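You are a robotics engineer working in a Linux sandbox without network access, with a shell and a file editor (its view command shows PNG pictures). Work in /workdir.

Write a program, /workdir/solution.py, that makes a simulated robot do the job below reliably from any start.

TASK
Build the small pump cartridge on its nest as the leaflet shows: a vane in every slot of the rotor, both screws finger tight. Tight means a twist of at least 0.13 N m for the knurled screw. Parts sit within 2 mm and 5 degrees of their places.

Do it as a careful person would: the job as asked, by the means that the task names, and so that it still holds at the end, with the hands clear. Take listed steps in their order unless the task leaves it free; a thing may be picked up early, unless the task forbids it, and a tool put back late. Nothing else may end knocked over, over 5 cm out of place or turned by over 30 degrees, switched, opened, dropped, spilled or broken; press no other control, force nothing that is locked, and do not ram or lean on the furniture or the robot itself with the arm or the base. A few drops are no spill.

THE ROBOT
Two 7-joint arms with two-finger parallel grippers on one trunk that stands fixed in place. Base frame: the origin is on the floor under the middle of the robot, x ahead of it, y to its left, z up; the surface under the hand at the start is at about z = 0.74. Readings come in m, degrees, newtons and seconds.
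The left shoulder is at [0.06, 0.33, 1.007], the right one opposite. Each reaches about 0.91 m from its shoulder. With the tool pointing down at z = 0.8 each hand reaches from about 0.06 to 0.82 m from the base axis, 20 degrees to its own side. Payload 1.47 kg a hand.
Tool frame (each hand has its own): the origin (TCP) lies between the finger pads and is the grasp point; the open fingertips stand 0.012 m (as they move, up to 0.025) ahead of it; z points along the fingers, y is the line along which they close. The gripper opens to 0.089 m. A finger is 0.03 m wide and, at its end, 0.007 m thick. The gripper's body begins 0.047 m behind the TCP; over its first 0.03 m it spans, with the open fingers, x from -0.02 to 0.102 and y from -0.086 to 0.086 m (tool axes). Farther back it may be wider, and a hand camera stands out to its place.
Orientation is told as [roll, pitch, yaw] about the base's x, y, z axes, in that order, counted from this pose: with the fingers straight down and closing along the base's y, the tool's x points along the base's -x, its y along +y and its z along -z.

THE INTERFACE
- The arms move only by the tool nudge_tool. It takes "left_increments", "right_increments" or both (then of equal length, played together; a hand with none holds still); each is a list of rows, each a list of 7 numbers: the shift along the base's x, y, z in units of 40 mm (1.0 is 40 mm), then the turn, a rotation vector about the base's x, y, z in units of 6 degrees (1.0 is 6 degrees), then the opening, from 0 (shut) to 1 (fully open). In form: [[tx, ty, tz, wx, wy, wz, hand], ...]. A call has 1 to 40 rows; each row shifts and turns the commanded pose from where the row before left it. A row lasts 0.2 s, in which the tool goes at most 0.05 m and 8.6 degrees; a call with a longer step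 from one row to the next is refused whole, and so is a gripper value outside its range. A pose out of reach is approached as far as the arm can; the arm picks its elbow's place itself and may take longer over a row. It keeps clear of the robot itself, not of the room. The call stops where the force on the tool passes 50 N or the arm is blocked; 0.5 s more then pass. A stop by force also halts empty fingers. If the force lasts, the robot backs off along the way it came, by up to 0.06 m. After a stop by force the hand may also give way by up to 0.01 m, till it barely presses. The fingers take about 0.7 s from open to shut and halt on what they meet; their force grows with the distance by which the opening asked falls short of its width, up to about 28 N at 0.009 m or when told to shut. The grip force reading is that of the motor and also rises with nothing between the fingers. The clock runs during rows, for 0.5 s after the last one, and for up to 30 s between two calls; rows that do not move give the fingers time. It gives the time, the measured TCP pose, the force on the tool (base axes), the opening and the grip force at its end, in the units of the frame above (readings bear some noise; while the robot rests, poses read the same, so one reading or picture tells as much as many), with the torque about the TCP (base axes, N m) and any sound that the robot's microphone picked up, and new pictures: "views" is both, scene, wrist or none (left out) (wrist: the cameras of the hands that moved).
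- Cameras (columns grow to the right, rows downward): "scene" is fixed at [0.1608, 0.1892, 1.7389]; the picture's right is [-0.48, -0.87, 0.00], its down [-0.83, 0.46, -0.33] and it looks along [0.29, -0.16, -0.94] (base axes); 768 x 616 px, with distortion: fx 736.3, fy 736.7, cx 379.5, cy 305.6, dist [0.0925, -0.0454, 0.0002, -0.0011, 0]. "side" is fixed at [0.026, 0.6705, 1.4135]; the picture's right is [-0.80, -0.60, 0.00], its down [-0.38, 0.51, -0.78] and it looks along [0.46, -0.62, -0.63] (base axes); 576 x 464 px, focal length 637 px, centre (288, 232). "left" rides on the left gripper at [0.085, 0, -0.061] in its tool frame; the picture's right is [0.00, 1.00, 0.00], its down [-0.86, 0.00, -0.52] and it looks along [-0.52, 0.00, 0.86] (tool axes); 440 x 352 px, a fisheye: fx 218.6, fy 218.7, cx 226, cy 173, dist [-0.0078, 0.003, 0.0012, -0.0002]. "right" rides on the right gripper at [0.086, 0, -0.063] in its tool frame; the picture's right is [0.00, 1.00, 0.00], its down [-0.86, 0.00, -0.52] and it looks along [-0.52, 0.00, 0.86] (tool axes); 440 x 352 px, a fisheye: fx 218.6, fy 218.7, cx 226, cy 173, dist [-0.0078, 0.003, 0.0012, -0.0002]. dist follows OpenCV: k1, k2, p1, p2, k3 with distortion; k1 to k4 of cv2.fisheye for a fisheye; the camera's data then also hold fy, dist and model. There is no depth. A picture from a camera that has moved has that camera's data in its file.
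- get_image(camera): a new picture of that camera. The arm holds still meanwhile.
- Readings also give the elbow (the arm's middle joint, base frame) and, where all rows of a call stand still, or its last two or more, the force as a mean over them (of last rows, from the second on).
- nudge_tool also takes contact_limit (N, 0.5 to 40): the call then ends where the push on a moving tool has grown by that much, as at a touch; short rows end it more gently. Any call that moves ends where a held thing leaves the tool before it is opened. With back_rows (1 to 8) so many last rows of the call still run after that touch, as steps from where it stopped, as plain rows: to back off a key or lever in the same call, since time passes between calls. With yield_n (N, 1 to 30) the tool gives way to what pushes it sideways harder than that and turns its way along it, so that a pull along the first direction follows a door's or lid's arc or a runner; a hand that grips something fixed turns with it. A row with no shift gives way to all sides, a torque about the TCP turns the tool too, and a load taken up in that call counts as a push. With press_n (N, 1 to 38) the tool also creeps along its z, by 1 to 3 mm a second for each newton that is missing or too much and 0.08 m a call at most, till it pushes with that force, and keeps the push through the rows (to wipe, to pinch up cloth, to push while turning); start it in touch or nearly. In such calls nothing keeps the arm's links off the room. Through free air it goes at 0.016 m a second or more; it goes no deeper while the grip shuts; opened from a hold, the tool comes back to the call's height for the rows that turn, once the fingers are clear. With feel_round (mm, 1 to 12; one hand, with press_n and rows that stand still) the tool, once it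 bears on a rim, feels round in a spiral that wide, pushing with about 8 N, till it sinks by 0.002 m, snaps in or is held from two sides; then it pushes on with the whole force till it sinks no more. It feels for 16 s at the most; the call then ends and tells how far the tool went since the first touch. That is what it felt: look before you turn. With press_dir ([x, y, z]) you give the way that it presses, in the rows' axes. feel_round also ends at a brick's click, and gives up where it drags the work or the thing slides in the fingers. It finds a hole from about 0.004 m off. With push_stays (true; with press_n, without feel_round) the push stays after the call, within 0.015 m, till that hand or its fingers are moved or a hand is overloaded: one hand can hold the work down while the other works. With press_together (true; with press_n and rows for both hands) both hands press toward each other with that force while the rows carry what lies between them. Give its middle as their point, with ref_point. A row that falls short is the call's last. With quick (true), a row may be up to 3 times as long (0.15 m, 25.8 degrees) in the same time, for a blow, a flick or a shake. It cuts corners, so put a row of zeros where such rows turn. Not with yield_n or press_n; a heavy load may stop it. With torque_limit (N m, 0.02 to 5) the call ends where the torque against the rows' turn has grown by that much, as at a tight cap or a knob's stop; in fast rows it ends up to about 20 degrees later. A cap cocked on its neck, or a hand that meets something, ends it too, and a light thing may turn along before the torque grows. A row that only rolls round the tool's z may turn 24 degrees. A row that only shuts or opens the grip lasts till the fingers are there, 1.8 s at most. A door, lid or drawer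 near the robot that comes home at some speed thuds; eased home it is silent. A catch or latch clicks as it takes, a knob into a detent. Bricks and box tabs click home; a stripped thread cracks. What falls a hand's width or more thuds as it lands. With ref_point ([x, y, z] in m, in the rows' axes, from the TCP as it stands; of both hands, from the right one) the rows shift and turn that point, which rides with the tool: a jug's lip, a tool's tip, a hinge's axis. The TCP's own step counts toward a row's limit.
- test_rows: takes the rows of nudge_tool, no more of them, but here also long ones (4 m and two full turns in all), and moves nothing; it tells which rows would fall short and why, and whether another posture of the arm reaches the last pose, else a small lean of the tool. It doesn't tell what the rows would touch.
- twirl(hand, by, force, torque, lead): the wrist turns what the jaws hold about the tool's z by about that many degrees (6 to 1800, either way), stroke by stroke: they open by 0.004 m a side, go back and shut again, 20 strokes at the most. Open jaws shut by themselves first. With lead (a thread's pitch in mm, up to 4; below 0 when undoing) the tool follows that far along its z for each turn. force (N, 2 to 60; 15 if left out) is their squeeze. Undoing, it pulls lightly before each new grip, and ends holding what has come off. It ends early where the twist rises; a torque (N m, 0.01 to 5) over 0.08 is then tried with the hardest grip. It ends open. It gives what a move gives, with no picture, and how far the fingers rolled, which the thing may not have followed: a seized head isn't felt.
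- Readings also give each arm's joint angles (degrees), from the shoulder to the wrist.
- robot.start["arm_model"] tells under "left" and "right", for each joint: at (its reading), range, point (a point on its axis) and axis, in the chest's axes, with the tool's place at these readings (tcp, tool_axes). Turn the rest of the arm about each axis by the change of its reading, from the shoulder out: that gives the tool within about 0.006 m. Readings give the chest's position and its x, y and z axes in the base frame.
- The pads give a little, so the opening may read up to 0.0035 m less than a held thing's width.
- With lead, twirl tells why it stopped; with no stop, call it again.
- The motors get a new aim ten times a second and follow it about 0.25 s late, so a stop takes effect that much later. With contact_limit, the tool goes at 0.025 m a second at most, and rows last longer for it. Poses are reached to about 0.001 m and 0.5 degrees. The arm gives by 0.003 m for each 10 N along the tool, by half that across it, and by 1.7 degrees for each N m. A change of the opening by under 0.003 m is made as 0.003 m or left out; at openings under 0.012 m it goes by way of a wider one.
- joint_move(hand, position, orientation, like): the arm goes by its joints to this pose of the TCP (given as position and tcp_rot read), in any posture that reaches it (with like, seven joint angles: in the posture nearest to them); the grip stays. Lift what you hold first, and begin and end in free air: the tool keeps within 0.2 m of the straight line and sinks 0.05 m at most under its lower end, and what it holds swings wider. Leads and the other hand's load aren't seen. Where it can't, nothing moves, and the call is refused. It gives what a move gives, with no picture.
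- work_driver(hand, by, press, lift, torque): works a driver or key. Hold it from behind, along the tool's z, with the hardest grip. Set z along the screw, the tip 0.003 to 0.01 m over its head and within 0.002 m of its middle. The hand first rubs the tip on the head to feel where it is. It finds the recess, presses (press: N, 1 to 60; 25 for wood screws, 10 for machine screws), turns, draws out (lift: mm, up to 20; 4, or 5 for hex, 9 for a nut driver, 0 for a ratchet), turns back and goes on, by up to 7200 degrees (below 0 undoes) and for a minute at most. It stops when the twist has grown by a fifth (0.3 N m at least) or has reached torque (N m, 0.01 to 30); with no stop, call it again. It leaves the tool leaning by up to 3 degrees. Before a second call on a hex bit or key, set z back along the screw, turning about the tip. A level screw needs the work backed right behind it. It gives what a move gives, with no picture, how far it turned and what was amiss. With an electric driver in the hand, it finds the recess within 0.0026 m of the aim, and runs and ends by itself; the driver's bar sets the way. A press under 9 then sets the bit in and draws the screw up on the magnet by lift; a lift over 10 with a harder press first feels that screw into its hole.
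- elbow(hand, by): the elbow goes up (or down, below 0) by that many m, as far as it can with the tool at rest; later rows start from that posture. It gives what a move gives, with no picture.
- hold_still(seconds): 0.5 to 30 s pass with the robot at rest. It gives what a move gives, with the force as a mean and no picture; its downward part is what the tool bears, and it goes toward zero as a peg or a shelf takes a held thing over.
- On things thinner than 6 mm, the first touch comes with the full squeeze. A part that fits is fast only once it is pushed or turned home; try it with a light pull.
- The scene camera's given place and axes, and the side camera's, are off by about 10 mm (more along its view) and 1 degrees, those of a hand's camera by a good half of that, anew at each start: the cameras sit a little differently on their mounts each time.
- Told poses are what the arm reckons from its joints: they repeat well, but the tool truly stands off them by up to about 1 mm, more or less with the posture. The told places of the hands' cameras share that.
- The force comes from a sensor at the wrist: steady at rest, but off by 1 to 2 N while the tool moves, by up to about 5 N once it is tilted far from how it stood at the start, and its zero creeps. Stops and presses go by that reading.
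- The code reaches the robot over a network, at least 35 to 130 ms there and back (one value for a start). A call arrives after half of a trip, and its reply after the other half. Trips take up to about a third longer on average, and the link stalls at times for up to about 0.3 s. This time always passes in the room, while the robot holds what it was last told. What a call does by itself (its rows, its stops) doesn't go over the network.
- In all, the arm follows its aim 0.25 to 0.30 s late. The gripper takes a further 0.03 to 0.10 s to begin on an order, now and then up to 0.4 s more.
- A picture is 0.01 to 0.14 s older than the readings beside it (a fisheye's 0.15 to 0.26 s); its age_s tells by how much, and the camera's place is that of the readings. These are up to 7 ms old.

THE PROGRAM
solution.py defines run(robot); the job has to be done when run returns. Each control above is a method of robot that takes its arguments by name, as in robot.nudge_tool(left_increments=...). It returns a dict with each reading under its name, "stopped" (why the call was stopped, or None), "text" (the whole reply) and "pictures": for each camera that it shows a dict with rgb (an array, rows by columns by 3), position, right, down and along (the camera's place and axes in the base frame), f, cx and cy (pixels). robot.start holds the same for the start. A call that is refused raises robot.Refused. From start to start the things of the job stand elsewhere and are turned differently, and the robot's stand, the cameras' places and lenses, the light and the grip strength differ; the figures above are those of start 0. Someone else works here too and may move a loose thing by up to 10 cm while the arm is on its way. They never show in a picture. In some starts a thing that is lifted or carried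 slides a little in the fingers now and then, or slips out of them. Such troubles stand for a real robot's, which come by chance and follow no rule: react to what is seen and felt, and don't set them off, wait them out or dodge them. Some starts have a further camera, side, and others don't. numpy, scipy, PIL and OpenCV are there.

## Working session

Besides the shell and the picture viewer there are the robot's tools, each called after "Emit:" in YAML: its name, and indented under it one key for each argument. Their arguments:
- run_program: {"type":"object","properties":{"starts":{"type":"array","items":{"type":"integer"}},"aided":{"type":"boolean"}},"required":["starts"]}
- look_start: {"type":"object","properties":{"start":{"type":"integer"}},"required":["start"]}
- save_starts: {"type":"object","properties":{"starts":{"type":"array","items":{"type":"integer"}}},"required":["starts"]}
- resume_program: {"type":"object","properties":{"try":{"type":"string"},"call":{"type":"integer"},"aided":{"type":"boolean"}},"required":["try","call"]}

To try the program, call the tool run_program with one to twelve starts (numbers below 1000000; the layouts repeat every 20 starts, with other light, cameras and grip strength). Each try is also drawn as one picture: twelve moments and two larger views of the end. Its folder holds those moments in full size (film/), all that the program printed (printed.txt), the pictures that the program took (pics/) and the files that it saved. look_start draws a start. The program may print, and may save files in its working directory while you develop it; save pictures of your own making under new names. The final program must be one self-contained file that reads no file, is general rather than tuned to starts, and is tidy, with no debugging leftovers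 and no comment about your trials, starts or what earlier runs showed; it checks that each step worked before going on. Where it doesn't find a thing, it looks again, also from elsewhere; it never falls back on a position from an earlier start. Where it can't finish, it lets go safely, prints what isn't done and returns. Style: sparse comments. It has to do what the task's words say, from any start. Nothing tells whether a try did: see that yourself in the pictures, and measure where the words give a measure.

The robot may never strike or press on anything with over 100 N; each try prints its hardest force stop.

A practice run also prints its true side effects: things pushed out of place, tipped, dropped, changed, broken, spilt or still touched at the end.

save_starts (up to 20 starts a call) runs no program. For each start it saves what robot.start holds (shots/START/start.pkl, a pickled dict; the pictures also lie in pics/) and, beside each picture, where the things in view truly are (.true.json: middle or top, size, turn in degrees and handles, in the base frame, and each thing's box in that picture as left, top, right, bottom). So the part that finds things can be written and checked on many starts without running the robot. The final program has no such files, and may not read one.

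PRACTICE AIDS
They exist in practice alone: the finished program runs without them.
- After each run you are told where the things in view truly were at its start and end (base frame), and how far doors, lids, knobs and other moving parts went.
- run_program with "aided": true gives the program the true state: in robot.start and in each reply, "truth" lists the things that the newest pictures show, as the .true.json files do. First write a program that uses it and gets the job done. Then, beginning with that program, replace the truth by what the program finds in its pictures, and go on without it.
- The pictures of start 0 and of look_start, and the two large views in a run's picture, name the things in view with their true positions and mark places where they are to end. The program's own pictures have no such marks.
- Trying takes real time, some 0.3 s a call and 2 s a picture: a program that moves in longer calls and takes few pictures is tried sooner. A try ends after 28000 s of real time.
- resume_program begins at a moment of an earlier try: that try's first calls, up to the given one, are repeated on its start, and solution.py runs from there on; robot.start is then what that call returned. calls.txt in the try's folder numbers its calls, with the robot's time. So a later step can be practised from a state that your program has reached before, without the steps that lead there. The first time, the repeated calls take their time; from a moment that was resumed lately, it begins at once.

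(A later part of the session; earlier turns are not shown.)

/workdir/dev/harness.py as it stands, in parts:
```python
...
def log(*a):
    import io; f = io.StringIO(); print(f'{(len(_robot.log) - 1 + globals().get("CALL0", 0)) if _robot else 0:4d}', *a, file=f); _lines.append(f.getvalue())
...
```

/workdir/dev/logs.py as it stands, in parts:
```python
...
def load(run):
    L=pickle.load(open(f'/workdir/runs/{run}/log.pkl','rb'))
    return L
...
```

Emit:
run_program:
  starts: [0,1,2,5,8,9,10,11,13,14,15,37]
  aided: true

```text
start 0: the program ran to its end; ended at 1405 s after 537 calls; force stops 0; side effects: none; picture: runs/023_start0/film.png
truly, at the start (base frame, m): outlet plate middle [0.439, 0.147, 0.75], turned -46.0 degrees; small cam ring middle [0.578, 0.389, 0.752], turned 142.0 degrees; slotted rotor middle [0.582, -0.06, 0.752], turned 71.0 degrees; small vane middle [0.412, -0.025, 0.757], turned -28.0 degrees; small vane middle [0.396, -0.055, 0.757], turned -28.0 degrees; small vane middle [0.38, -0.085, 0.757], turned -28.0 degrees; small vane middle [0.364, -0.115, 0.757], turned -28.0 degrees; small vane middle [0.348, -0.145, 0.757], turned -28.0 degrees; small vane middle [0.447, -0.044, 0.757], turned -28.0 degrees; small vane middle [0.431, -0.074, 0.757], turned -28.0 degrees; small vane middle [0.415, -0.104, 0.757], turned -28.0 degrees; small vane middle [0.399, -0.134, 0.757], turned -28.0 degrees; small vane middle [0.383, -0.164, 0.757], turned -28.0 degrees; inlet cover middle [0.587, 0.235, 0.753], turned -130.0 degrees; short dowel middle [0.531, -0.146, 0.771], turned -76.0 degrees; short dowel middle [0.541, -0.185, 0.771], turned -76.0 degrees
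truly, at the end (base frame, m): outlet plate middle [0.5, 0.049, 0.77], turned -91.0 degrees; small cam ring middle [0.5, 0.05, 0.792], turned 88.0 degrees; slotted rotor middle [0.5, 0.05, 0.792], turned 89.0 degrees; small vane middle [0.513, 0.067, 0.792], turned 54.0 degrees; small vane middle [0.521, 0.043, 0.792], turned -20.0 degrees; small vane middle [0.479, 0.057, 0.792], turned -20.0 degrees; small vane middle [0.521, 0.056, 0.792], turned 17.0 degrees; small vane middle [0.48, 0.044, 0.792], turned -163.0 degrees; small vane middle [0.512, 0.033, 0.792], turned -55.0 degrees; small vane middle [0.5, 0.029, 0.792], turned -91.0 degrees; small vane middle [0.488, 0.067, 0.792], turned -55.0 degrees; small vane middle [0.5, 0.073, 0.792], turned -91.0 degrees; small vane middle [0.487, 0.033, 0.792], turned 53.0 degrees; inlet cover middle [0.501, 0.049, 0.817], turned -91.0 degrees; short dowel middle [0.536, 0.048, 0.797], turned -166.0 degrees; short dowel middle [0.465, 0.05, 0.797], turned -1.0 degrees
The cartridge is built and both screws are tight.
  74 TROUBLE the dowel slipped out (test)
 194 TROUBLE the rotor slipped out (test)
 245 TROUBLE the vane slipped out (test)
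 398 TROUBLE the vane slipped out (test)
 414    STOP stopped in row 6 (left hand): the held thing left the tool; the commanded pose is now the measure
 414 TROUBLE the vane slipped out of the fingers
 real 1668 cpu 152

start 1: the program ran to its end; ended at 973 s after 467 calls; force stops 0; side effects: none; picture: runs/023_start1/film.png
truly, at the start (base frame, m): outlet plate middle [0.603, -0.002, 0.75], turned 171.0 degrees; small cam ring middle [0.373, -0.066, 0.752], turned -1.0 degrees; slotted rotor middle [0.563, 0.124, 0.752], turned -102.0 degrees; small vane middle [0.391, -0.155, 0.757], turned -13.0 degrees; small vane middle [0.384, -0.188, 0.757], turned -13.0 degrees; small vane middle [0.376, -0.221, 0.757], turned -13.0 degrees; small vane middle [0.369, -0.254, 0.757], turned -13.0 degrees; small vane middle [0.361, -0.287, 0.757], turned -13.0 degrees; small vane middle [0.43, -0.163, 0.757], turned -13.0 degrees; small vane middle [0.423, -0.196, 0.757], turned -13.0 degrees; small vane middle [0.415, -0.23, 0.757], turned -13.0 degrees; small vane middle [0.408, -0.263, 0.757], turned -13.0 degrees; small vane middle [0.401, -0.296, 0.757], turned -13.0 degrees; inlet cover middle [0.458, 0.204, 0.753], turned 93.0 degrees; short dowel middle [0.601, -0.104, 0.771], turned -115.0 degrees; short dowel middle [0.584, -0.14, 0.771], turned -115.0 degrees
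truly, at the end (base frame, m): outlet plate middle [0.5, 0.0, 0.77], turned 90.0 degrees; small cam ring middle [0.5, -0.001, 0.792], turned -90.0 degrees; slotted rotor middle [0.5, 0.0, 0.792], turned -126.0 degrees; small vane middle [0.513, 0.017, 0.792], turned 53.0 degrees; small vane middle [0.48, -0.007, 0.792], turned 17.0 degrees; small vane middle [0.523, 0.007, 0.792], turned 18.0 degrees; small vane middle [0.513, -0.018, 0.792], turned -54.0 degrees; small vane middle [0.5, -0.022, 0.792], turned 90.0 degrees; inlet cover middle [0.5, 0.0, 0.817], turned 90.0 degrees; short dowel middle [0.535, -0.001, 0.798], turned -89.0 degrees; short dowel middle [0.464, 0.0, 0.798], turned -84.0 degrees; knurled screw middle [0.404, 0.208, 0.747], turned -137.0 degrees; knurled screw middle [0.551, -0.213, 0.781], turned -115.0 degrees
Stopped: the right hand did not get where it was sent. Not done: put in the screws, tighten the screws.
 180 TROUBLE the vane slipped out (test)
 343 TROUBLE the cover slipped out (test)
 415 TROUBLE the screw slipped out (test)
 459 STOP short (np.float64(23.989923857350085), np.float64(47.399154653150376)) [ 62.   52.9  20.2  69.4 -58.
 460 STOP refused it found no way there; nothing moved
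 463 STOP short (np.float64(117.44402826106675), np.float64(29.824135336489487)) [ 66.6  47.8  17.   64.  -57.
 463 STOP refused it found no way there; nothing moved
 464 TROUBLE stopped the right hand did not get where it was sent
 real 1074 cpu 135

start 2: the program ran to its end; ended at 1922 s after 815 calls; force stops 0; side effects: none; picture: runs/023_start2/film.png
truly, at the start (base frame, m): outlet plate middle [0.694, 0.096, 0.75], turned -153.0 degrees; small cam ring middle [0.484, 0.252, 0.752], turned 72.0 degrees; slotted rotor middle [0.508, 0.069, 0.752], turned 98.0 degrees; small vane middle [0.487, -0.042, 0.757], turned -15.0 degrees; small vane middle [0.478, -0.075, 0.757], turned -15.0 degrees; small vane middle [0.469, -0.108, 0.757], turned -15.0 degrees; small vane middle [0.46, -0.14, 0.757], turned -15.0 degrees; small vane middle [0.451, -0.173, 0.757], turned -15.0 degrees; small vane middle [0.525, -0.052, 0.757], turned -15.0 degrees; small vane middle [0.516, -0.085, 0.757], turned -15.0 degrees; small vane middle [0.508, -0.118, 0.757], turned -15.0 degrees; small vane middle [0.499, -0.151, 0.757], turned -15.0 degrees; small vane middle [0.49, -0.184, 0.757], turned -15.0 degrees; inlet cover middle [0.625, 0.36, 0.753], turned 166.0 degrees; short dowel middle [0.612, -0.065, 0.771], turned -88.0 degrees; short dowel middle [0.613, -0.105, 0.771], turned -88.0 degrees
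truly, at the end (base frame, m): outlet plate middle [0.6, 0.1, 0.77], turned -90.0 degrees; small cam ring middle [0.6, 0.1, 0.792], turned 91.0 degrees; slotted rotor middle [0.6, 0.1, 0.792], turned 90.0 degrees; small vane middle [0.621, 0.093, 0.792], turned -17.0 degrees; small vane middle [0.587, 0.083, 0.792], turned 54.0 degrees; small vane middle [0.578, 0.093, 0.792], turned 18.0 degrees; small vane middle [0.579, 0.107, 0.792], turned -17.0 degrees; small vane middle [0.622, 0.107, 0.792], turned 19.0 degrees; small vane middle [0.587, 0.117, 0.792], turned -54.0 degrees; small vane middle [0.613, 0.082, 0.792], turned 126.0 degrees; small vane middle [0.6, 0.077, 0.792], turned 90.0 degrees; small vane middle [0.6, 0.122, 0.792], turned 90.0 degrees; small vane middle [0.613, 0.118, 0.792], turned 54.0 degrees; inlet cover middle [0.6, 0.1, 0.817], turned 90.0 degrees; short dowel middle [0.406, 0.104, 0.743], turned 3.0 degrees; short dowel middle [0.636, 0.1, 0.797], turned 77.0 degrees
The cartridge is built and both screws are tight.
   3 STOP refused it found no way there; nothing moved
  92 TROUBLE the dowel slipped out (test)
 196 TROUBLE the ring slipped out (test)
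 310    STOP stopped in row 7 (right hand): the held thing left the tool; the commanded pose is now the measur
 310 TROUBLE the vane slipped out of the fingers
 364 TROUBLE the vane slipped out (test)
 453 TROUBLE the vane slipped out (test)
 538 TROUBLE the vane slipped out (test)
 633    STOP stopped in row 2 (left hand): the held thing left the tool; the commanded pose is now the measure
 real 2191 cpu 251

start 5: the program ran to its end; ended at 4062 s after 1391 calls; force stops 0; side effects: none; picture: runs/023_start5/film.png
truly, at the start (base frame, m): outlet plate middle [0.587, 0.167, 0.75], turned -97.0 degrees; small cam ring middle [0.516, 0.385, 0.752], turned -107.0 degrees; slotted rotor middle [0.759, 0.097, 0.752], turned 96.0 degrees; small vane middle [0.561, -0.038, 0.757], turned -18.0 degrees; small vane middle [0.55, -0.07, 0.757], turned -18.0 degrees; small vane middle [0.54, -0.103, 0.757], turned -18.0 degrees; small vane middle [0.53, -0.135, 0.757], turned -18.0 degrees; small vane middle [0.52, -0.168, 0.757], turned -18.0 degrees; small vane middle [0.599, -0.05, 0.757], turned -18.0 degrees; small vane middle [0.589, -0.082, 0.757], turned -18.0 degrees; small vane middle [0.578, -0.115, 0.757], turned -18.0 degrees; small vane middle [0.568, -0.147, 0.757], turned -18.0 degrees; small vane middle [0.558, -0.18, 0.757], turned -18.0 degrees; inlet cover middle [0.688, 0.323, 0.753], turned -50.0 degrees; short dowel middle [0.683, -0.057, 0.771], turned -62.0 degrees; short dowel middle [0.702, -0.093, 0.771], turned -62.0 degrees
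truly, at the end (base frame, m): outlet plate middle [0.65, 0.05, 0.77], turned -91.0 degrees; small cam ring middle [0.65, 0.05, 0.792], turned -91.0 degrees; slotted rotor middle [0.65, 0.05, 0.792], turned 88.0 degrees; small vane middle [0.664, 0.068, 0.792], turned 53.0 degrees; small vane middle [0.67, 0.056, 0.792], turned 17.0 degrees; small vane middle [0.63, 0.057, 0.792], turned -18.0 degrees; small vane middle [0.671, 0.043, 0.792], turned -20.0 degrees; small vane middle [0.629, 0.044, 0.792], turned 16.0 degrees; small vane middle [0.638, 0.068, 0.792], turned -56.0 degrees; small vane middle [0.663, 0.032, 0.792], turned -55.0 degrees; small vane middle [0.65, 0.028, 0.792], turned -92.0 degrees; small vane middle [0.651, 0.071, 0.792], turned 88.0 degrees; small vane middle [0.637, 0.033, 0.792], turned 52.0 degrees; inlet cover middle [0.65, 0.05, 0.817], turned -91.0 degrees; short dowel middle [0.686, 0.049, 0.797], turned -106.0 degrees; short dowel middle [0.615, 0.05, 0.798], turned -136.0 degrees
The cartridge is built and both screws are tight.
  70 TROUBLE the dowel slipped out (test)
 240 TROUBLE postponed the dowel is nowhere to be seen
 250 TROUBLE the dowel slipped out (test)
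 530 TROUBLE the dowel is not in the fingers
1064 TROUBLE the screw slipped out (test)
1166 STOP refused it found no way there; nothing moved
 real 4218 cpu 1071

start 8: the program ran to its end; ended at 566 s after 236 calls; force stops 0; side effects: none; picture: runs/023_start8/film.png
truly, at the start (base frame, m): outlet plate middle [0.552, 0.072, 0.75], turned -97.0 degrees; small cam ring middle [0.518, 0.368, 0.752], turned 151.0 degrees; slotted rotor middle [0.586, 0.178, 0.752], turned -12.0 degrees; small vane middle [0.506, -0.062, 0.757], turned -3.0 degrees; small vane middle [0.504, -0.096, 0.757], turned -3.0 degrees; small vane middle [0.502, -0.13, 0.757], turned -3.0 degrees; small vane middle [0.5, -0.164, 0.757], turned -3.0 degrees; small vane middle [0.498, -0.198, 0.757], turned -3.0 degrees; small vane middle [0.546, -0.065, 0.757], turned -3.0 degrees; small vane middle [0.544, -0.099, 0.757], turned -3.0 degrees; small vane middle [0.542, -0.133, 0.757], turned -3.0 degrees; small vane middle [0.54, -0.167, 0.757], turned -3.0 degrees; small vane middle [0.538, -0.2, 0.757], turned -3.0 degrees; inlet cover middle [0.681, 0.404, 0.753], turned 132.0 degrees; short dowel middle [0.661, -0.143, 0.771], turned -61.0 degrees; short dowel middle [0.68, -0.178, 0.771], turned -61.0 degrees
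truly, at the end (base frame, m): outlet plate middle [0.65, 0.049, 0.77], turned -90.0 degrees; small cam ring middle [0.647, 0.061, 0.813], turned 98.0 degrees; slotted rotor middle [0.586, 0.178, 0.752], turned -12.0 degrees; small vane middle [0.506, -0.062, 0.757], turned -3.0 degrees; small vane middle [0.504, -0.096, 0.757], turned -3.0 degrees; small vane middle [0.502, -0.13, 0.757], turned -3.0 degrees; small vane middle [0.5, -0.164, 0.757], turned -3.0 degrees; small vane middle [0.498, -0.198, 0.757], turned -3.0 degrees; small vane middle [0.546, -0.065, 0.757], turned -3.0 degrees; small vane middle [0.544, -0.099, 0.757], turned -3.0 degrees; small vane middle [0.542, -0.133, 0.757], turned -3.0 degrees; small vane middle [0.54, -0.167, 0.757], turned -3.0 degrees; small vane middle [0.538, -0.2, 0.757], turned -3.0 degrees; inlet cover middle [0.681, 0.404, 0.753], turned 132.0 degrees; short dowel middle [0.612, 0.048, 0.797], turned -30.0 degrees; short dowel middle [0.691, 0.049, 0.801], turned -75.0 degrees
Stopped: the left hand did not get where it was sent. Not done: fit the ring, fit the rotor, fit the vanes, fit the cover, put in the screws, tighten the screws.
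  49 TROUBLE the plate slipped out (test)
 115 TROUBLE the dowel slipped out (test)
 208 TROUBLE the ring slipped out (test)
 229 STOP short (np.float64(7.963353518840784), np.float64(5.391369591850795)) [  12.1   69.8   22.8   23.1
 233 STOP short (np.float64(35.65923289739162), np.float64(0.20652892930381886)) [   7.1   70.7   43.2   21.6
 235 TROUBLE stopped the left hand did not get where it was sent
 real 860 cpu 162

start 9: the program ran to its end; ended at 1664 s after 656 calls; force stops 0; side effects: none; picture: runs/023_start9/film.png
truly, at the start (base frame, m): outlet plate middle [0.395, 0.063, 0.75], turned 179.0 degrees; small cam ring middle [0.487, 0.429, 0.752], turned -41.0 degrees; slotted rotor middle [0.477, 0.161, 0.752], turned -159.0 degrees; small vane middle [0.366, -0.127, 0.757], turned 9.0 degrees; small vane middle [0.372, -0.161, 0.757], turned 9.0 degrees; small vane middle [0.377, -0.195, 0.757], turned 9.0 degrees; small vane middle [0.383, -0.228, 0.757], turned 9.0 degrees; small vane middle [0.388, -0.262, 0.757], turned 9.0 degrees; small vane middle [0.406, -0.121, 0.757], turned 9.0 degrees; small vane middle [0.411, -0.154, 0.757], turned 9.0 degrees; small vane middle [0.417, -0.188, 0.757], turned 9.0 degrees; small vane middle [0.422, -0.222, 0.757], turned 9.0 degrees; small vane middle [0.428, -0.255, 0.757], turned 9.0 degrees; inlet cover middle [0.562, 0.274, 0.753], turned -105.0 degrees; short dowel middle [0.509, -0.068, 0.771], turned -71.0 degrees; short dowel middle [0.521, -0.106, 0.771], turned -71.0 degrees
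truly, at the end (base frame, m): outlet plate middle [0.5, 0.05, 0.77], turned -90.0 degrees; small cam ring middle [0.5, 0.05, 0.792], turned -91.0 degrees; slotted rotor middle [0.5, 0.05, 0.792], turned 161.0 degrees; small vane middle [0.5, 0.071, 0.792], turned 89.0 degrees; small vane middle [0.487, 0.067, 0.792], turned -55.0 degrees; small vane middle [0.487, 0.032, 0.792], turned 53.0 degrees; small vane middle [0.512, 0.032, 0.792], turned 125.0 degrees; small vane middle [0.477, 0.042, 0.792], turned 17.0 degrees; small vane middle [0.479, 0.056, 0.792], turned -19.0 degrees; small vane middle [0.521, 0.042, 0.792], turned -21.0 degrees; small vane middle [0.521, 0.056, 0.792], turned 17.0 degrees; inlet cover middle [0.5, 0.05, 0.817], turned -91.0 degrees; short dowel middle [0.465, 0.05, 0.798], turned -88.0 degrees; short dowel middle [0.535, 0.05, 0.797], turned 165.0 degrees; knurled screw middle [0.525, 0.025, 0.81], turned -148.0 degrees; knurled screw middle [0.475, 0.074, 0.81], turned -93.0 degrees
The cartridge is built and both screws are tight.
  97 TROUBLE the dowel slipped out (test)
 186 TROUBLE the ring slipped out (test)
 228 TROUBLE the rotor slipped out (test)
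 265 TROUBLE the vane slipped out (test)
 436 TROUBLE the vane slipped out (test)
 538 TROUBLE the cover slipped out (test)
 554 TROUBLE the screw slipped out (test)
 real 1932 cpu 231

start 10: the program ran to its end; ended at 1925 s after 766 calls; force stops 0; side effects: none; picture: runs/023_start10/film.png
truly, at the start (base frame, m): outlet plate middle [0.484, 0.199, 0.75], turned -40.0 degrees; small cam ring middle [0.618, 0.227, 0.752], turned 158.0 degrees; slotted rotor middle [0.52, 0.029, 0.752], turned 64.0 degrees; small vane middle [0.525, -0.098, 0.757], turned 8.0 degrees; small vane middle [0.53, -0.132, 0.757], turned 8.0 degrees; small vane middle [0.534, -0.166, 0.757], turned 8.0 degrees; small vane middle [0.539, -0.199, 0.757], turned 8.0 degrees; small vane middle [0.543, -0.233, 0.757], turned 8.0 degrees; small vane middle [0.565, -0.093, 0.757], turned 8.0 degrees; small vane middle [0.569, -0.127, 0.757], turned 8.0 degrees; small vane middle [0.574, -0.16, 0.757], turned 8.0 degrees; small vane middle [0.578, -0.194, 0.757], turned 8.0 degrees; small vane middle [0.583, -0.228, 0.757], turned 8.0 degrees; inlet cover middle [0.667, 0.398, 0.753], turned 82.0 degrees; short dowel middle [0.649, -0.032, 0.771], turned -61.0 degrees; short dowel middle [0.668, -0.067, 0.771], turned -61.0 degrees
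truly, at the end (base frame, m): outlet plate middle [0.6, 0.1, 0.77], turned -91.0 degrees; small cam ring middle [0.6, 0.099, 0.792], turned 88.0 degrees; slotted rotor middle [0.6, 0.1, 0.792], turned 89.0 degrees; inlet cover middle [0.6, 0.1, 0.817], turned 88.0 degrees; short dowel middle [0.564, 0.1, 0.797], turned -30.0 degrees; short dowel middle [0.635, 0.099, 0.797], turned -137.0 degrees; knurled screw middle [0.624, 0.075, 0.81], turned -168.0 degrees; knurled screw middle [0.576, 0.125, 0.81], turned 159.0 degrees
The cartridge is built and both screws are tight.
225 TROUBLE the rotor slipped out of the fingers
 242 TROUBLE the rotor is not in the fingers
 400    STOP stopped in row 6 (right hand): the held thing left the tool; the commanded pose is now the measur
 400 TROUBLE the vane slipped out of the fingers
 434    STOP stopped in row 7 (right hand): the held thing left the tool; the commanded pose is now the measur
 434 TROUBLE the vane slipped out of the fingers
 471 TROUBLE the vane slipped out (test)
 604 TROUBLE the screw slipped out (test)
 663 TROUBLE the screw slipped out (test)
 704    STOP stopped in row 6 (left hand): the held thing left the tool; the commanded pose is now the measure
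 704 TROUBLE the screw slipped out of the fingers
 real 2230 cpu 288

start 11: the program ran to its end; ended at 1722 s after 660 calls; force stops 0; side effects: none; picture: runs/023_start11/film.png
truly, at the start (base frame, m): outlet plate middle [0.434, -0.022, 0.75], turned -144.0 degrees; small cam ring middle [0.511, 0.348, 0.752], turned -6.0 degrees; slotted rotor middle [0.679, 0.255, 0.752], turned 133.0 degrees; small vane middle [0.481, -0.162, 0.757], turned 5.0 degrees; small vane middle [0.485, -0.196, 0.757], turned 5.0 degrees; small vane middle [0.488, -0.23, 0.757], turned 5.0 degrees; small vane middle [0.491, -0.264, 0.757], turned 5.0 degrees; small vane middle [0.494, -0.297, 0.757], turned 5.0 degrees; small vane middle [0.521, -0.158, 0.757], turned 5.0 degrees; small vane middle [0.524, -0.192, 0.757], turned 5.0 degrees; small vane middle [0.528, -0.226, 0.757], turned 5.0 degrees; small vane middle [0.531, -0.26, 0.757], turned 5.0 degrees; small vane middle [0.534, -0.294, 0.757], turned 5.0 degrees; inlet cover middle [0.432, 0.18, 0.753], turned 173.0 degrees; short dowel middle [0.607, -0.109, 0.771], turned -87.0 degrees; short dowel middle [0.608, -0.149, 0.771], turned -87.0 degrees
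truly, at the end (base frame, m): outlet plate middle [0.55, 0.0, 0.77], turned -91.0 degrees; small cam ring middle [0.55, 0.0, 0.792], turned -91.0 degrees; slotted rotor middle [0.55, 0.0, 0.792], turned 88.0 degrees; small vane middle [0.563, 0.017, 0.792], turned 52.0 degrees; small vane middle [0.551, 0.023, 0.792], turned 88.0 degrees; small vane middle [0.562, -0.018, 0.792], turned -56.0 degrees; small vane middle [0.549, -0.021, 0.792], turned 88.0 degrees; small vane middle [0.538, 0.018, 0.792], turned 124.0 degrees; small vane middle [0.57, 0.006, 0.792], turned 16.0 degrees; small vane middle [0.57, -0.007, 0.792], turned -20.0 degrees; small vane middle [0.528, -0.006, 0.792], turned 16.0 degrees; small vane middle [0.536, -0.017, 0.792], turned 52.0 degrees; small vane middle [0.529, 0.008, 0.792], turned -20.0 degrees; inlet cover middle [0.55, 0.0, 0.817], turned 88.0 degrees; short dowel middle [0.515, 0.001, 0.798], turned -89.0 degrees; short dowel middle [0.586, -0.001, 0.797], turned -94.0 degrees
The cartridge is built and both screws are tight.
  98 TROUBLE the dowel slipped out (test)
 219 TROUBLE the vane slipped out (test)
 263 TROUBLE the vane slipped out (test)
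 405 TROUBLE the cover slipped out (test)
 468 TROUBLE the screw slipped out (test)
 555 TROUBLE the screw slipped out (test)
 real 2113 cpu 274

start 13: the program ran to its end; ended at 4028 s after 1700 calls; force stops 0; side effects: none; picture: runs/023_start13/film.png
truly, at the start (base frame, m): outlet plate middle [0.445, 0.118, 0.75], turned 126.0 degrees; small cam ring middle [0.416, 0.269, 0.752], turned -20.0 degrees; slotted rotor middle [0.584, 0.05, 0.752], turned -26.0 degrees; small vane middle [0.39, -0.092, 0.757], turned 17.0 degrees; small vane middle [0.4, -0.124, 0.757], turned 17.0 degrees; small vane middle [0.41, -0.157, 0.757], turned 17.0 degrees; small vane middle [0.421, -0.189, 0.757], turned 17.0 degrees; small vane middle [0.431, -0.222, 0.757], turned 17.0 degrees; small vane middle [0.428, -0.08, 0.757], turned 17.0 degrees; small vane middle [0.439, -0.112, 0.757], turned 17.0 degrees; small vane middle [0.449, -0.145, 0.757], turned 17.0 degrees; small vane middle [0.459, -0.177, 0.757], turned 17.0 degrees; small vane middle [0.469, -0.21, 0.757], turned 17.0 degrees; inlet cover middle [0.566, 0.313, 0.753], turned 79.0 degrees; short dowel middle [0.547, -0.155, 0.771], turned -68.0 degrees; short dowel middle [0.562, -0.192, 0.771], turned -68.0 degrees
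truly, at the end (base frame, m): outlet plate middle [0.5, 0.0, 0.77], turned 91.0 degrees; small cam ring middle [0.5, 0.0, 0.792], turned -90.0 degrees; slotted rotor middle [0.5, -0.001, 0.792], turned -17.0 degrees; small vane middle [0.5, -0.023, 0.792], turned -88.0 degrees; small vane middle [0.431, 0.204, 0.742], turned 21.0 degrees; small vane middle [0.449, 0.197, 0.742], turned 8.0 degrees; small vane middle [0.5, 0.021, 0.792], turned -88.0 degrees; small vane middle [0.487, 0.017, 0.792], turned 128.0 degrees; small vane middle [0.425, 0.176, 0.742], turned -5.0 degrees; small vane middle [0.435, 0.174, 0.742], turned -5.0 degrees; small vane middle [0.415, 0.2, 0.742], turned -142.0 degrees; small vane middle [0.514, 0.019, 0.792], turned -127.0 degrees; small vane middle [0.513, -0.018, 0.792], turned -53.0 degrees; inlet cover middle [0.566, 0.313, 0.753], turned 79.0 degrees; short dowel middle [0.465, 0.0, 0.798], turned -32.0 degrees; short dowel middle [0.536, 0.0, 0.797], turned -6.0 degrees
speed) + self.still(rest), **options)
           ~~~~~~~~~^^^^^^^^^^^^^^^^^^^^^^^^^^^^^^^^^^^^^^^^^^^^^^^^^^^^^^^^^^
  File "solution.py", line 612, in send
    self.read(self.robot.nudge_tool(**{f"{self.side}_increments": part.tolist()}, **options))
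              ~~~~~~~~~~~~~~~~~~~~~^^^^^^^^^^^^^^^^^^^^^^^^^^^^^^^^^^^^^^^^^^^^^^^^^^^^^^^^^
  File "solution.py", line 1763, in call
    if len(s.log) > globals().get('MAXCALLS', 1500): raise RuntimeError('dev cap on calls')
                                                     ^^^^^^^^^^^^^^^^^^^^^^^^^^^^^^^^^^^^^^
RuntimeError: dev cap on calls

 the vane
1199 TROUBLE the fingers met something at the vane
1275 TROUBLE the vane slipped out (test)
1345 TROUBLE the vane is not in the fingers
1389 TROUBLE the fingers met something at the vane
1502 TROUBLE the vane is not in the fingers
1516 TROUBLE the fingers met something at the vane
1530 TROUBLE the fingers met something at the vane
1544 TROUBLE the fingers met something at the vane
1558 TROUBLE the fingers met something at the vane
1572 TROUBLE the fingers met something at the vane
1585 TROUBLE the fingers met something at the vane
1599 TROUBLE the fingers met something at the vane
1614 TROUBLE the fingers met something at the vane
1660 TROUBLE the fingers met something at the vane
 real 3502 cpu 812

start 14: the program ran to its end; ended at 1726 s after 668 calls; force stops 0; side effects: none; picture: runs/023_start14/film.png
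truly, at the start (base frame, m): outlet plate middle [0.729, -0.009, 0.75], turned -14.0 degrees; small cam ring middle [0.653, 0.215, 0.752], turned -75.0 degrees; slotted rotor middle [0.537, -0.064, 0.752], turned 9.0 degrees; small vane middle [0.511, -0.234, 0.757], turned 12.0 degrees; small vane middle [0.519, -0.267, 0.757], turned 12.0 degrees; small vane middle [0.526, -0.3, 0.757], turned 12.0 degrees; small vane middle [0.533, -0.333, 0.757], turned 12.0 degrees; small vane middle [0.541, -0.367, 0.757], turned 12.0 degrees; small vane middle [0.55, -0.225, 0.757], turned 12.0 degrees; small vane middle [0.558, -0.258, 0.757], turned 12.0 degrees; small vane middle [0.565, -0.291, 0.757], turned 12.0 degrees; small vane middle [0.572, -0.325, 0.757], turned 12.0 degrees; small vane middle [0.58, -0.358, 0.757], turned 12.0 degrees; inlet cover middle [0.608, 0.091, 0.753], turned -55.0 degrees; short dowel middle [0.734, -0.183, 0.771], turned -120.0 degrees; short dowel middle [0.714, -0.218, 0.771], turned -120.0 degrees
truly, at the end (base frame, m): outlet plate middle [0.65, -0.05, 0.77], turned -90.0 degrees; small cam ring middle [0.65, -0.05, 0.792], turned -90.0 degrees; slotted rotor middle [0.65, -0.05, 0.792], turned 17.0 degrees; small vane middle [0.662, -0.033, 0.792], turned 54.0 degrees; small vane middle [0.65, -0.028, 0.792], turned 90.0 degrees; small vane middle [0.649, -0.072, 0.792], turned 90.0 degrees; small vane middle [0.662, -0.068, 0.792], turned 126.0 degrees; small vane middle [0.637, -0.033, 0.792], turned 126.0 degrees; small vane middle [0.629, -0.044, 0.792], turned -19.0 degrees; small vane middle [0.67, -0.044, 0.792], turned 19.0 degrees; small vane middle [0.629, -0.057, 0.792], turned 18.0 degrees; small vane middle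 [0.67, -0.057, 0.792], turned -18.0 degrees; small vane middle [0.637, -0.068, 0.792], turned 54.0 degrees; inlet cover middle [0.65, -0.05, 0.817], turned -90.0 degrees; short dowel middle [0.685, -0.05, 0.797], turned -95.0 degrees; short dowel middle [0.614, -0.05, 0.797], turned -103.0 degrees
The cartridge is built and both screws are tight.
  48 TROUBLE the plate slipped out (test)
 110 TROUBLE the dowel slipped out (test)
 240 TROUBLE the ring slipped out (test)
 260 TROUBLE the rotor slipped out (test)
 302 TROUBLE the vane slipped out (test)
 358 TROUBLE the vane slipped out (test)
 395 TROUBLE the vane slipped out (test)
 505 TROUBLE the vane slipped out (test)
 real 2075 cpu 259

start 15: the program ran to its end; ended at 1933 s after 781 calls; force stops 0; side effects: none; picture: runs/023_start15/film.png
truly, at the start (base frame, m): outlet plate middle [0.501, 0.145, 0.75], turned 93.0 degrees; small cam ring middle [0.726, 0.446, 0.752], turned -166.0 degrees; slotted rotor middle [0.623, 0.267, 0.752], turned -54.0 degrees; small vane middle [0.536, 0.03, 0.757], turned -7.0 degrees; small vane middle [0.532, -0.003, 0.757], turned -7.0 degrees; small vane middle [0.528, -0.037, 0.757], turned -7.0 degrees; small vane middle [0.523, -0.071, 0.757], turned -7.0 degrees; small vane middle [0.519, -0.105, 0.757], turned -7.0 degrees; small vane middle [0.576, 0.025, 0.757], turned -7.0 degrees; small vane middle [0.572, -0.008, 0.757], turned -7.0 degrees; small vane middle [0.567, -0.042, 0.757], turned -7.0 degrees; small vane middle [0.563, -0.076, 0.757], turned -7.0 degrees; small vane middle [0.559, -0.11, 0.757], turned -7.0 degrees; inlet cover middle [0.739, 0.205, 0.753], turned -61.0 degrees; short dowel middle [0.756, -0.036,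 0.771], turned -124.0 degrees; short dowel middle [0.733, -0.069, 0.771], turned -124.0 degrees
truly, at the end (base frame, m): outlet plate middle [0.65, 0.099, 0.77], turned 89.0 degrees; small cam ring middle [0.65, 0.099, 0.792], turned 89.0 degrees; slotted rotor middle [0.65, 0.1, 0.792], turned -54.0 degrees; small vane middle [0.638, 0.082, 0.792], turned 54.0 degrees; small vane middle [0.629, 0.106, 0.792], turned 162.0 degrees; small vane middle [0.67, 0.106, 0.792], turned 18.0 degrees; small vane middle [0.63, 0.093, 0.792], turned 18.0 degrees; small vane middle [0.672, 0.093, 0.792], turned -18.0 degrees; small vane middle [0.638, 0.117, 0.792], turned -54.0 degrees; small vane middle [0.663, 0.082, 0.792], turned -54.0 degrees; small vane middle [0.65, 0.121, 0.792], turned 90.0 degrees; small vane middle [0.663, 0.117, 0.792], turned 54.0 degrees; small vane middle [0.65, 0.078, 0.792], turned 90.0 degrees; inlet cover middle [0.651, 0.099, 0.817], turned -91.0 degrees; short dowel middle [0.615, 0.1, 0.797], turned -132.0 degrees; short dowel middle [0.686, 0.099, 0.797], turned 48.0 degrees
The cartridge is built and both screws are tight.
  78 TROUBLE the dowel slipped out (test)
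 108    STOP stopped in row 5 (left hand): the held thing left the tool; the commanded pose is now the measure
 108 TROUBLE the dowel slipped out of the fingers
 160    STOP stopped in row 4 (left hand): the held thing left the tool; the commanded pose is now the measure
 160 TROUBLE the dowel slipped out of the fingers
 216 TROUBLE the dowel slipped out (test)
 454 TROUBLE the vane slipped out (test)
 596 TROUBLE the vane slipped out (test)
 682 TROUBLE the screw slipped out (test)
 704 TROUBLE the screw slipped out (test)
 real 2181 cpu 288

start 37: the program ran to its end; ended at 154 s after 56 calls; force stops 0; side effects: none; picture: runs/023_start37/film.png
truly, at the start (base frame, m): outlet plate middle [0.592, 0.197, 0.75], turned -92.0 degrees; small cam ring middle [0.431, 0.191, 0.752], turned -119.0 degrees; slotted rotor middle [0.656, 0.068, 0.752], turned 57.0 degrees; small vane middle [0.462, -0.042, 0.757], turned -12.0 degrees; small vane middle [0.455, -0.076, 0.757], turned -12.0 degrees; small vane middle [0.448, -0.109, 0.757], turned -12.0 degrees; small vane middle [0.441, -0.142, 0.757], turned -12.0 degrees; small vane middle [0.433, -0.175, 0.757], turned -12.0 degrees; small vane middle [0.501, -0.051, 0.757], turned -12.0 degrees; small vane middle [0.494, -0.084, 0.757], turned -12.0 degrees; small vane middle [0.487, -0.117, 0.757], turned -12.0 degrees; small vane middle [0.48, -0.15, 0.757], turned -12.0 degrees; small vane middle [0.472, -0.184, 0.757], turned -12.0 degrees; inlet cover middle [0.554, 0.38, 0.753], turned 161.0 degrees; short dowel middle [0.593, -0.091, 0.771], turned -101.0 degrees; short dowel middle [0.585, -0.13, 0.771], turned -101.0 degrees
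truly, at the end (base frame, m): outlet plate middle [0.567, 0.324, 0.758], turned 79.0 degrees; small cam ring middle [0.431, 0.191, 0.752], turned -119.0 degrees; slotted rotor middle [0.656, 0.068, 0.752], turned 57.0 degrees; small vane middle [0.462, -0.042, 0.757], turned -12.0 degrees; small vane middle [0.455, -0.076, 0.757], turned -12.0 degrees; small vane middle [0.448, -0.109, 0.757], turned -12.0 degrees; small vane middle [0.441, -0.142, 0.757], turned -12.0 degrees; small vane middle [0.433, -0.175, 0.757], turned -12.0 degrees; small vane middle [0.501, -0.051, 0.757], turned -12.0 degrees; small vane middle [0.494, -0.084, 0.757], turned -12.0 degrees; small vane middle [0.487, -0.117, 0.757], turned -12.0 degrees; small vane middle [0.48, -0.15, 0.757], turned -12.0 degrees; small vane middle [0.472, -0.184, 0.757], turned -12.0 degrees; inlet cover middle [0.553, 0.385, 0.753], turned 166.0 degrees; short dowel middle [0.593, -0.091, 0.771], turned -101.0 degrees; short dowel middle [0.585, -0.13, 0.771], turned -101.0 degrees
Stopped: no hand can bring the plate to its place. Not done: fit the port plate, fit the dowels, fit the ring, fit the rotor, fit the vanes, fit the cover, put in the screws, tighten the screws.
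  45 TROUBLE the plate slipped out (test)
  54 TROUBLE stopped no hand can bring the plate to its place
 real 247 cpu 54
```

```bash
cd /workdir; sed -n '/# drop dowel/,/# advance ring/p' runs/023_start2/log.txt | sed 's/np.float64//g' | cut -c1-230 | head -70; grep -n "refused" -B3 -A3 runs/023_start2/log.txt | cut -c1-200; echo ------; sed -n '/# drop screw/,$p' runs/023_start1/log.txt | sed 's/np.float64//g' | cut -c1-230
```

```text
  92 # drop dowel 10 [636.  99.  54.]
  92 TROUBLE the dowel slipped out (test)
  93 # hunt dowel t 205.8
 101 locate rotor [0.43, 0.14, 0.11] [0.86, 0.19, 0.26, 0.86] [-2.76 -0.58  1.96]
 101 look_for [635.56  99.49] [(0.52, [747.0, 91.0, 3.0], 90, False), (0.51, [748.0, 91.0, 3.0], 90, False), (0.48, [746.0, 90.0, 3.0], 90, False)]
 111 look_for [747.18  90.64] [(0.52, [747.0, 90.0, 3.0], 90, False), (0.51, [747.0, 90.0, 3.0], 90, False), (0.5, [747.0, 90.0, 4.0], 90, False)]
 121 locate vane tray [0.71] [0.7, 0.93] [ 2.61  2.96 -0.06]
 121 look_for [519.87 -25.35] [(0.23, [506.0, -48.0, 16.0], 90, False), (0.23, [506.0, -48.0, 16.0], 90, False), (0.21, [506.0, -48.0, 16.0], 90, False)]
 121 found [([0.747, 0.092, 0.743], -3.0, 90)]
 121 # advance dowel t None
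 121 plan dowel ('left', 58.9, 'w', 6, 'lean', 12, 12, 'room', 2.1, 5.5, 'wind', 106, 89, None, [679.0, 515.0])
 123 spot 0.37 0.9 [0.65 0.17 0.  ]
 126 floor False 0.4826597014655363 [-0.6  0.1  1.1]
 127 grip 6.0 [-0.4 -0.2  0.2] [ 0.71 -1.25  0.15 -0.03  0.    0.16]
 135 over [-0.12  2.42  0.13 -0.  ] [-0.4  0.   0. ]
 137 down 0 [-1.73  3.62 -0.1  -0.  ] [-0.2 -0.1 -0.1]
 138 seated [-1.32  0.22  0.57 -0.  ] [-1.8 -0.7  4. ]
 140 truth []
 140 # hunt dowel t 313.3
 148 look_for [670.03 540.27] [((0.42), [670.0, 542.0, 4.0], 88, False), ((0.42), [671.0, 541.0, 3.0], 90, False), ((0.41), [671.0, 541.0, 3.0], 90, False)]
 158 look_for [670.21 542.02] [((0.48), [671.0, 542.0, 3.0], 90, False), ((0.47), [671.0, 542.0, 3.0], 90, False), ((0.47), [671.0, 541.0, 3.0], 90, False)]
 158 found [([0.67, 0.542, 0.743], 19.0, 90)]
 158 # advance dowel t None
 158 plan dowel ('left', 29.7, 'w', 6, 'lean', 63, 27, 'room', 1.6, 14.2, 'wind', 89, 114, 'plate', [636.0, 99.0])
 160 spot 0.36 0.5 [ 0.06 -1.29  0.  ]
 163 floor False 0.751424088353815 [-0.7 -0.5  1.3]
 164 grip 6.0 [-0.2 -0.4  0.1] [ 0.22  0.34  0.21 -0.08  0.1   0.09]
 167 measure plate 0.66 [-0.65 -0.11  0.61] [-1.25 -0.29  1.01]
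 169    push [ 0.02 -0.59  4.58] [-0.3 -0.1  0.5] [-0.01  0.   -0.01]
 170    push [ 0.16 -0.77  4.58] [-0.3  0.   0.6] [-0.02  0.02 -0.01]
 171    push [ 0.19 -0.87  4.48] [-0.3 -0.1  0.7] [-0.01  0.02 -0.01]
 171 gauge 0.3991316225665287
 179 over [-0.1  -0.65 11.2   0.02] [-0.1  0.   0. ]
 181 down 0 [ 0.1  -0.66  3.3   0.02] [-0.4  0.   0.2]
 182 seated [ 0.3  -0.76 -0.12  0.02] [-0.9  0.4  3.6]
 185 measure dowel 0.89 [-0.22  0.31  0.  ] [ -0.32 -35.36 -88.99]
 185 measure plate 0.7 [ 0.03 -0.15  0.27] [-1.22 -0.44  1.28]
 185 truth [('dowel', [0.636, 0.1, 0.797], 77.0, 0)]
 185 # advance ring t None
2-   2 swing right [-56. -25.  -1. 136.  -0.  70. -56.] 0.2
3-   3 pin tray ends 134.08136 39.55169
4-   3 [('nest', 0.58, [604.0, 83.0], 90), ('plate', 0.77, [698.0, 78.0], 26), ('ring', 0.63, [493.0, 233.0], 70), ('rotor', 0.73, [514.0, 54.0], 24), ('cover', 0.61, [631.0, 339.0], 167), ('vane tray
5:   3 STOP refused it found no way there; nothing moved
6-  18 mount [ 0.83 -4.07  4.46  0.33 -0.22  0.24] nest [600.02 100.18  90.1 ] 0.83 [0.19 0.18 0.11 0.02 0.03 0.01]
7-  20 swing right [-56. -25.  -1. 136.  -0.  69. -57.] 1.2
8-  21 swing left [ 23.  18.   0. 100.  -0.  62.   0.] 1.5
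------
 415 # drop screw 10 [475.  26.  90.]
 415 TROUBLE the screw slipped out (test)
 416 # hunt screw t 845.0
 424 look_for [474.98  26.21] [(0.36, [400.0, 152.0, 7.0], 83, False), (0.35, [399.0, 153.0, 6.0], 85, False), (0.25, [403.0, 147.0, 7.0], 83, False)]
 434 look_for [399.86 152.02] [(0.81, [394.0, 166.0, 7.0], 83, False), (0.81, [394.0, 166.0, 7.0], 83, False), (0.81, [394.0, 166.0, 7.0], 83, False)]
 434 found []
 434 # advance screw t None
 434 plan screw ('right', 10.1, 'w', 18.5, 'lean', 0, 0, 'room', 20.0, 20.0, 'wind', 306, 272, None, [433.0, 190.0])
 436 spot 0.84 0.3 [ 0.13 -0.69 -0.  ]
 439 grip 18.1 [0.4 1.  0.9] [-0.63 -0.71  1.09  0.1  -0.   -0.04]
 444 over [0.12 2.65 0.66 0.1 ] [0.4 1.3 0.7]
 446 down 0 [-0.61  3.56 -0.2   0.1 ] [0.5 1.4 0.7]
 447 seated [-0.94  0.14 -0.3   0.  ] [0.4 0.7 3.2]
 449 truth []
 449 # hunt screw t 931.6
 457 look_for [403.52 208.51] [((0.79), [403.0, 208.0, 7.0], 83, False), ((0.79), [403.0, 208.0, 7.0], 83, False), ((0.74), [403.0, 208.0, 7.0], 84, False)]
 457 found []
 457 # advance screw t None
 457 plan screw ('right', 5.4, 'w', 18.5, 'lean', 56, 27, 'room', 14.4, 16.6, 'wind', 271, 271, 'cover', [525.0, -25.0])
 459 STOP short ((23.989923857350085), (47.399154653150376)) [ 62.   52.9  20.2  69.4 -58.5  84.4  80.9]
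 460 STOP refused it found no way there; nothing moved
 463 STOP short ((117.44402826106675), (29.824135336489487)) [ 66.6  47.8  17.   64.  -57.1  93.2  91.5]
 463 STOP refused it found no way there; nothing moved
 464 TROUBLE stopped the right hand did not get where it was sent
 465 swing right [-56. -25.  -1. 136.  -0.  70. -56.] 0.4
```

```bash
cd /workdir; cat > dev/tr.py <<'P'
import sys,pickle,numpy as np
L=pickle.load(open(f'/workdir/runs/{sys.argv[1]}/log.pkl','rb')); name=sys.argv[2]; a,b=int(sys.argv[3]),int(sys.argv[4]); last=None
for i,(n,kw,rep) in enumerate(L):
    if a<=i<=b and rep.get('pictures') and rep.get('truth'):
        t=[(tuple(round(1000*v) for v in t['centre']),t['yaw'],t.get('tilt')) for t in rep['truth'] if name in t['name']]
        if t!=last: print(i,t)
        last=t
P
python3 dev/tr.py 023_start2 dowel 55 300; sed -n '/# drop ring/,/# advance rotor/p' runs/023_start2/log.txt | sed 's/np.float64//g' | cut -c1-230;  echo -----; sed -n '/# drop ring/,$p' runs/023_start8/log.txt | sed 's/np.float64//g' | cut -c1-230; python3 dev/tr.py 023_start8 ring 200 300;  python3 dev/tr.py 023_start8 dowel 200 300; echo ----; sed -n '/tell apart/,$p' runs/023_start37/log.txt | sed 's/np.float64//g' | cut -c1-230; python3 dev/tr.py 023_start37 plate 40 300;
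```

```text
55 [((612, -65, 771), -88.0, 0), ((613, -105, 771), -88.0, 0)]
68 [((564, 98, 820), -114.0, 0), ((613, -105, 771), -88.0, 0)]
82 [((565, 99, 797), -114.0, 0), ((613, -105, 771), -88.0, 0)]
95 [((565, 99, 797), -114.0, 0), ((747, 92, 743), -3.0, 90)]
130 [((565, 99, 797), -114.0, 0), ((670, 541, 757), 20.0, 90)]
142 [((565, 99, 797), -114.0, 0), ((670, 542, 743), 19.0, 90)]
167 [((565, 99, 797), -114.0, 0), ((635, 99, 820), 76.0, 2)]
185 [((565, 99, 797), -114.0, 0), ((636, 100, 797), 77.0, 0)]
199 [((406, 104, 743), 3.0, 90), ((636, 99, 797), 75.0, 0)]
264 [((406, 104, 743), 3.0, 90), ((635, 100, 798), 77.0, 1)]
287 [((406, 104, 743), 3.0, 90), ((635, 101, 798), 78.0, 2)]
 196 # drop ring 9 [600.  98.  96.]
 196 TROUBLE the ring slipped out (test)
 197 # hunt ring t 427.5
 205 locate rotor [0.91, 0.18, 0.16] [0.86, 0.23, 0.2, 0.86] [-1.86 -0.96  0.81]
 205 look_for [600.28  98.71] [(0.65, [537.0, 139.0, 32.0], 33, False), (0.65, [537.0, 139.0, 32.0], 33, False), (0.56, [537.0, 139.0, 32.0], 32, False)]
 205 found [([0.536, 0.139, 0.772], 148.0, 33)]
 205 # advance ring t None
 205 plan ring ('right', 18.6, 'w', 83, 'lean', 38, 6, 'room', 11.6, 3.1, 'wind', 46, 57, None, [515.0, -354.0])
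 207 swing left [-56. -25.  -1. 136.  -0.  70. -57.] 1.0
 208 swing right [  84.   42.  -35.   79.  -18.   61. -114.] 0.8
 210 spot 0.66 0.3 [-0.11  0.91  0.  ]
 213 grip 83.6 [-0.3 -0.8  2.9] [-0.72  0.4   0.47  0.04  0.    0.13]
 215 held ring 0.58 [-0.01  0.1   0.73  0.1  -0.02 -0.96] y 0.12
 217 held ring 0.59 [-0.    0.13 -0.51  0.16  0.19  0.89] y 0.28
 220 over [ 0.02  0.18  1.98 -0.17] [ 0.4 -0.3 -4.4]
 222 down 0 [-0.08  0.18  2.98 -0.17] [ 0.4 -0.6 -4.7]
 223    push [-0.13 -0.52  1.78] [-0.1  0.2  0.3] [0.09 0.07 0.  ]
 223 seated [ 0.52 -0.12 -0.22 -0.17] [ 0.3 -0.4 -4.4]
 225 truth [('ring', [0.514, -0.354, 0.752], 90.0, 0)]
 225 # hunt ring t 507.5
 233 swing right [ 15.   2.  -7. 122.   0.  57. 136.] 0.5
 235 look_for [ 515.23 -353.82] [((0.78), [515.0, -353.0, 12.0], 0, False), ((0.71), [515.0, -353.0, 12.0], 0, False), ((0.71), [515.0, -353.0, 12.0], 0, False)]
 235 found [([0.514, -0.354, 0.752], 90.0, 0)]
 235 # advance ring t None
 235 plan ring ('right', 23.3, 'w', 83, 'lean', 6, 6, 'room', 3.2, 6.8, 'wind', 28, 67, 'nest', [600.0, 100.0])
 238 locate ring [0.89, 0.23, 0.12] [0.82, 0.14, 0.08] [-0.26 -0.17 -0.  ]
 243 grip 84.0 [ 0.5 -0.3  0.5] [ 0.56  0.89 -0.21  0.22 -0.1   0.18]
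 245 held ring 0.65 [ 0.    0.41 -0.35  0.11  0.2  -0.09] y 0.43
 247 held ring 0.55 [ 0.   -0.25 -0.13 -0.    0.08  0.01] y 0.19
 252 over [ 0.21  0.41 45.72  0.14] [ 0.3 -0.4 -4.6]
 254 down 0 [-0.91 -0.56  2.12  0.14] [ 0.6 -0.9 -4.7]
 261 seated [-0.1  -0.3  -0.48  0.17] [ 1.  -0.1 -1.8]
 264 measure ring 0.82 [-0.23 -0.03  0.  ] [-0.22 -0.04  1.28]
 264 truth [('plate', [0.6, 0.1, 0.77], -90.0, 0), ('ring', [0.6, 0.1, 0.792], 91.0, 0)]
 264 # advance rotor t None
-----
 208 # drop ring 16 [650.  49.  98.]
 208 TROUBLE the ring slipped out (test)
 209 # hunt ring t 460.6
 217 locate rotor [0.02, 0.02, 0.02] [0.1, 0.26, 0.11, 0.53] [-0.01 -0.15 -0.16]
 217 look_for [649.58  49.31] [(0.55, [647.0, 60.0, 73.0], 33, False), (0.3, [648.0, 60.0, 74.0], 36, False), (0.22, [532.0, -59.0, 56.0], 54, False)]
 227 look_for [646.77  60.44] [(0.57, [647.0, 60.0, 73.0], 34, False), (0.38, [646.0, 61.0, 71.0], 31, False), (0.18, [652.0, 59.0, 76.0], 40, False)]
 227 found [([0.647, 0.061, 0.813], 98.0, 34)]
 227 # advance ring t None
 227 plan ring ('left', 20.7, 'w', 83, 'lean', 24, 12, 'room', 16.6, 6.0, 'wind', 21, 21, None, [547.0, 326.0])
 229 STOP short ((7.963353518840784), (5.391369591850795)) [  12.1   69.8   22.8   23.1   -5.2   98.8 -159.5]
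 231 swing left [  -3.   60.   47.   43.  -17.   98. -155.] 0.1
 233 STOP short ((35.65923289739162), (0.20652892930381886)) [   7.1   70.7   43.2   21.6  -19.4  104.9 -158. ]
 235 swing left [  -3.   60.   47.   43.  -17.   98. -155.] 0.7
 235 TROUBLE stopped the left hand did not get where it was sent
 236 swing left [-56. -25.  -1. 136.  -0.  70. -56.] 1.2
201 [((518, 368, 752), 151.0, 0)]
207 [((519, 368, 764), 151.0, 0)]
211 [((647, 61, 813), 98.0, 34)]
201 [((615, 50, 797), -30.0, 0), ((686, 49, 797), -75.0, 0)]
211 [((612, 48, 797), -30.0, 8), ((691, 49, 801), -75.0, 13)]
----
  37 tell apart 0.4186046511627907 0.8676470588235294
  37 # advance plate t None
  37 plan plate ('left', 4.7, 'w', 83, 'lean', 0, 0, 'room', 20.0, 8.7, 'wind', 262, 275, 'nest', [550.0, 100.0])
  39 locate plate [0.86, 0.15, 0.15] [0.79, 0.22, 0.16] [-0.36 -1.86 -0.25]
  42 grip 83.3 [ 0.8 -0.1  0. ] [-0.47  0.13  0.41  0.   -0.2   0.14]
  44 held plate 0.66 [ 0.    0.09  0.34  0.02  0.65 -0.57] y 0.09
  45 # drop plate 5 [551. 100.  78.]
  45 TROUBLE the plate slipped out (test)
  46 # hunt plate t 115.9
  54 locate ring [0.39, 0.15, 0.08] [0.82, 0.15, 0.12, 0.82] [ 1.59 -0.79 -0.78]
  54 locate rotor [0.79, 0.15, 0.14] [0.92, 0.24, 0.23, 0.92] [-2.36 -0.74 -3.35]
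  54 look_for [550.46 100.3 ] [(0.63, [678.0, 139.0, 64.0], 46, False), (0.46, [672.0, 125.0, 67.0], 44, False), (0.35, [494.0, 3.0, 42.0], 58, False)]
  54 found []
  54 # advance plate t None
  54 TROUBLE stopped no hand can bring the plate to its place
  56 swing left [-54. -25.  -2. 136.  -1.  69. -56.] 0.5
44 [((591, 197, 762), -93.0, 0)]
48 [((567, 324, 758), 79.0, 169)]
```

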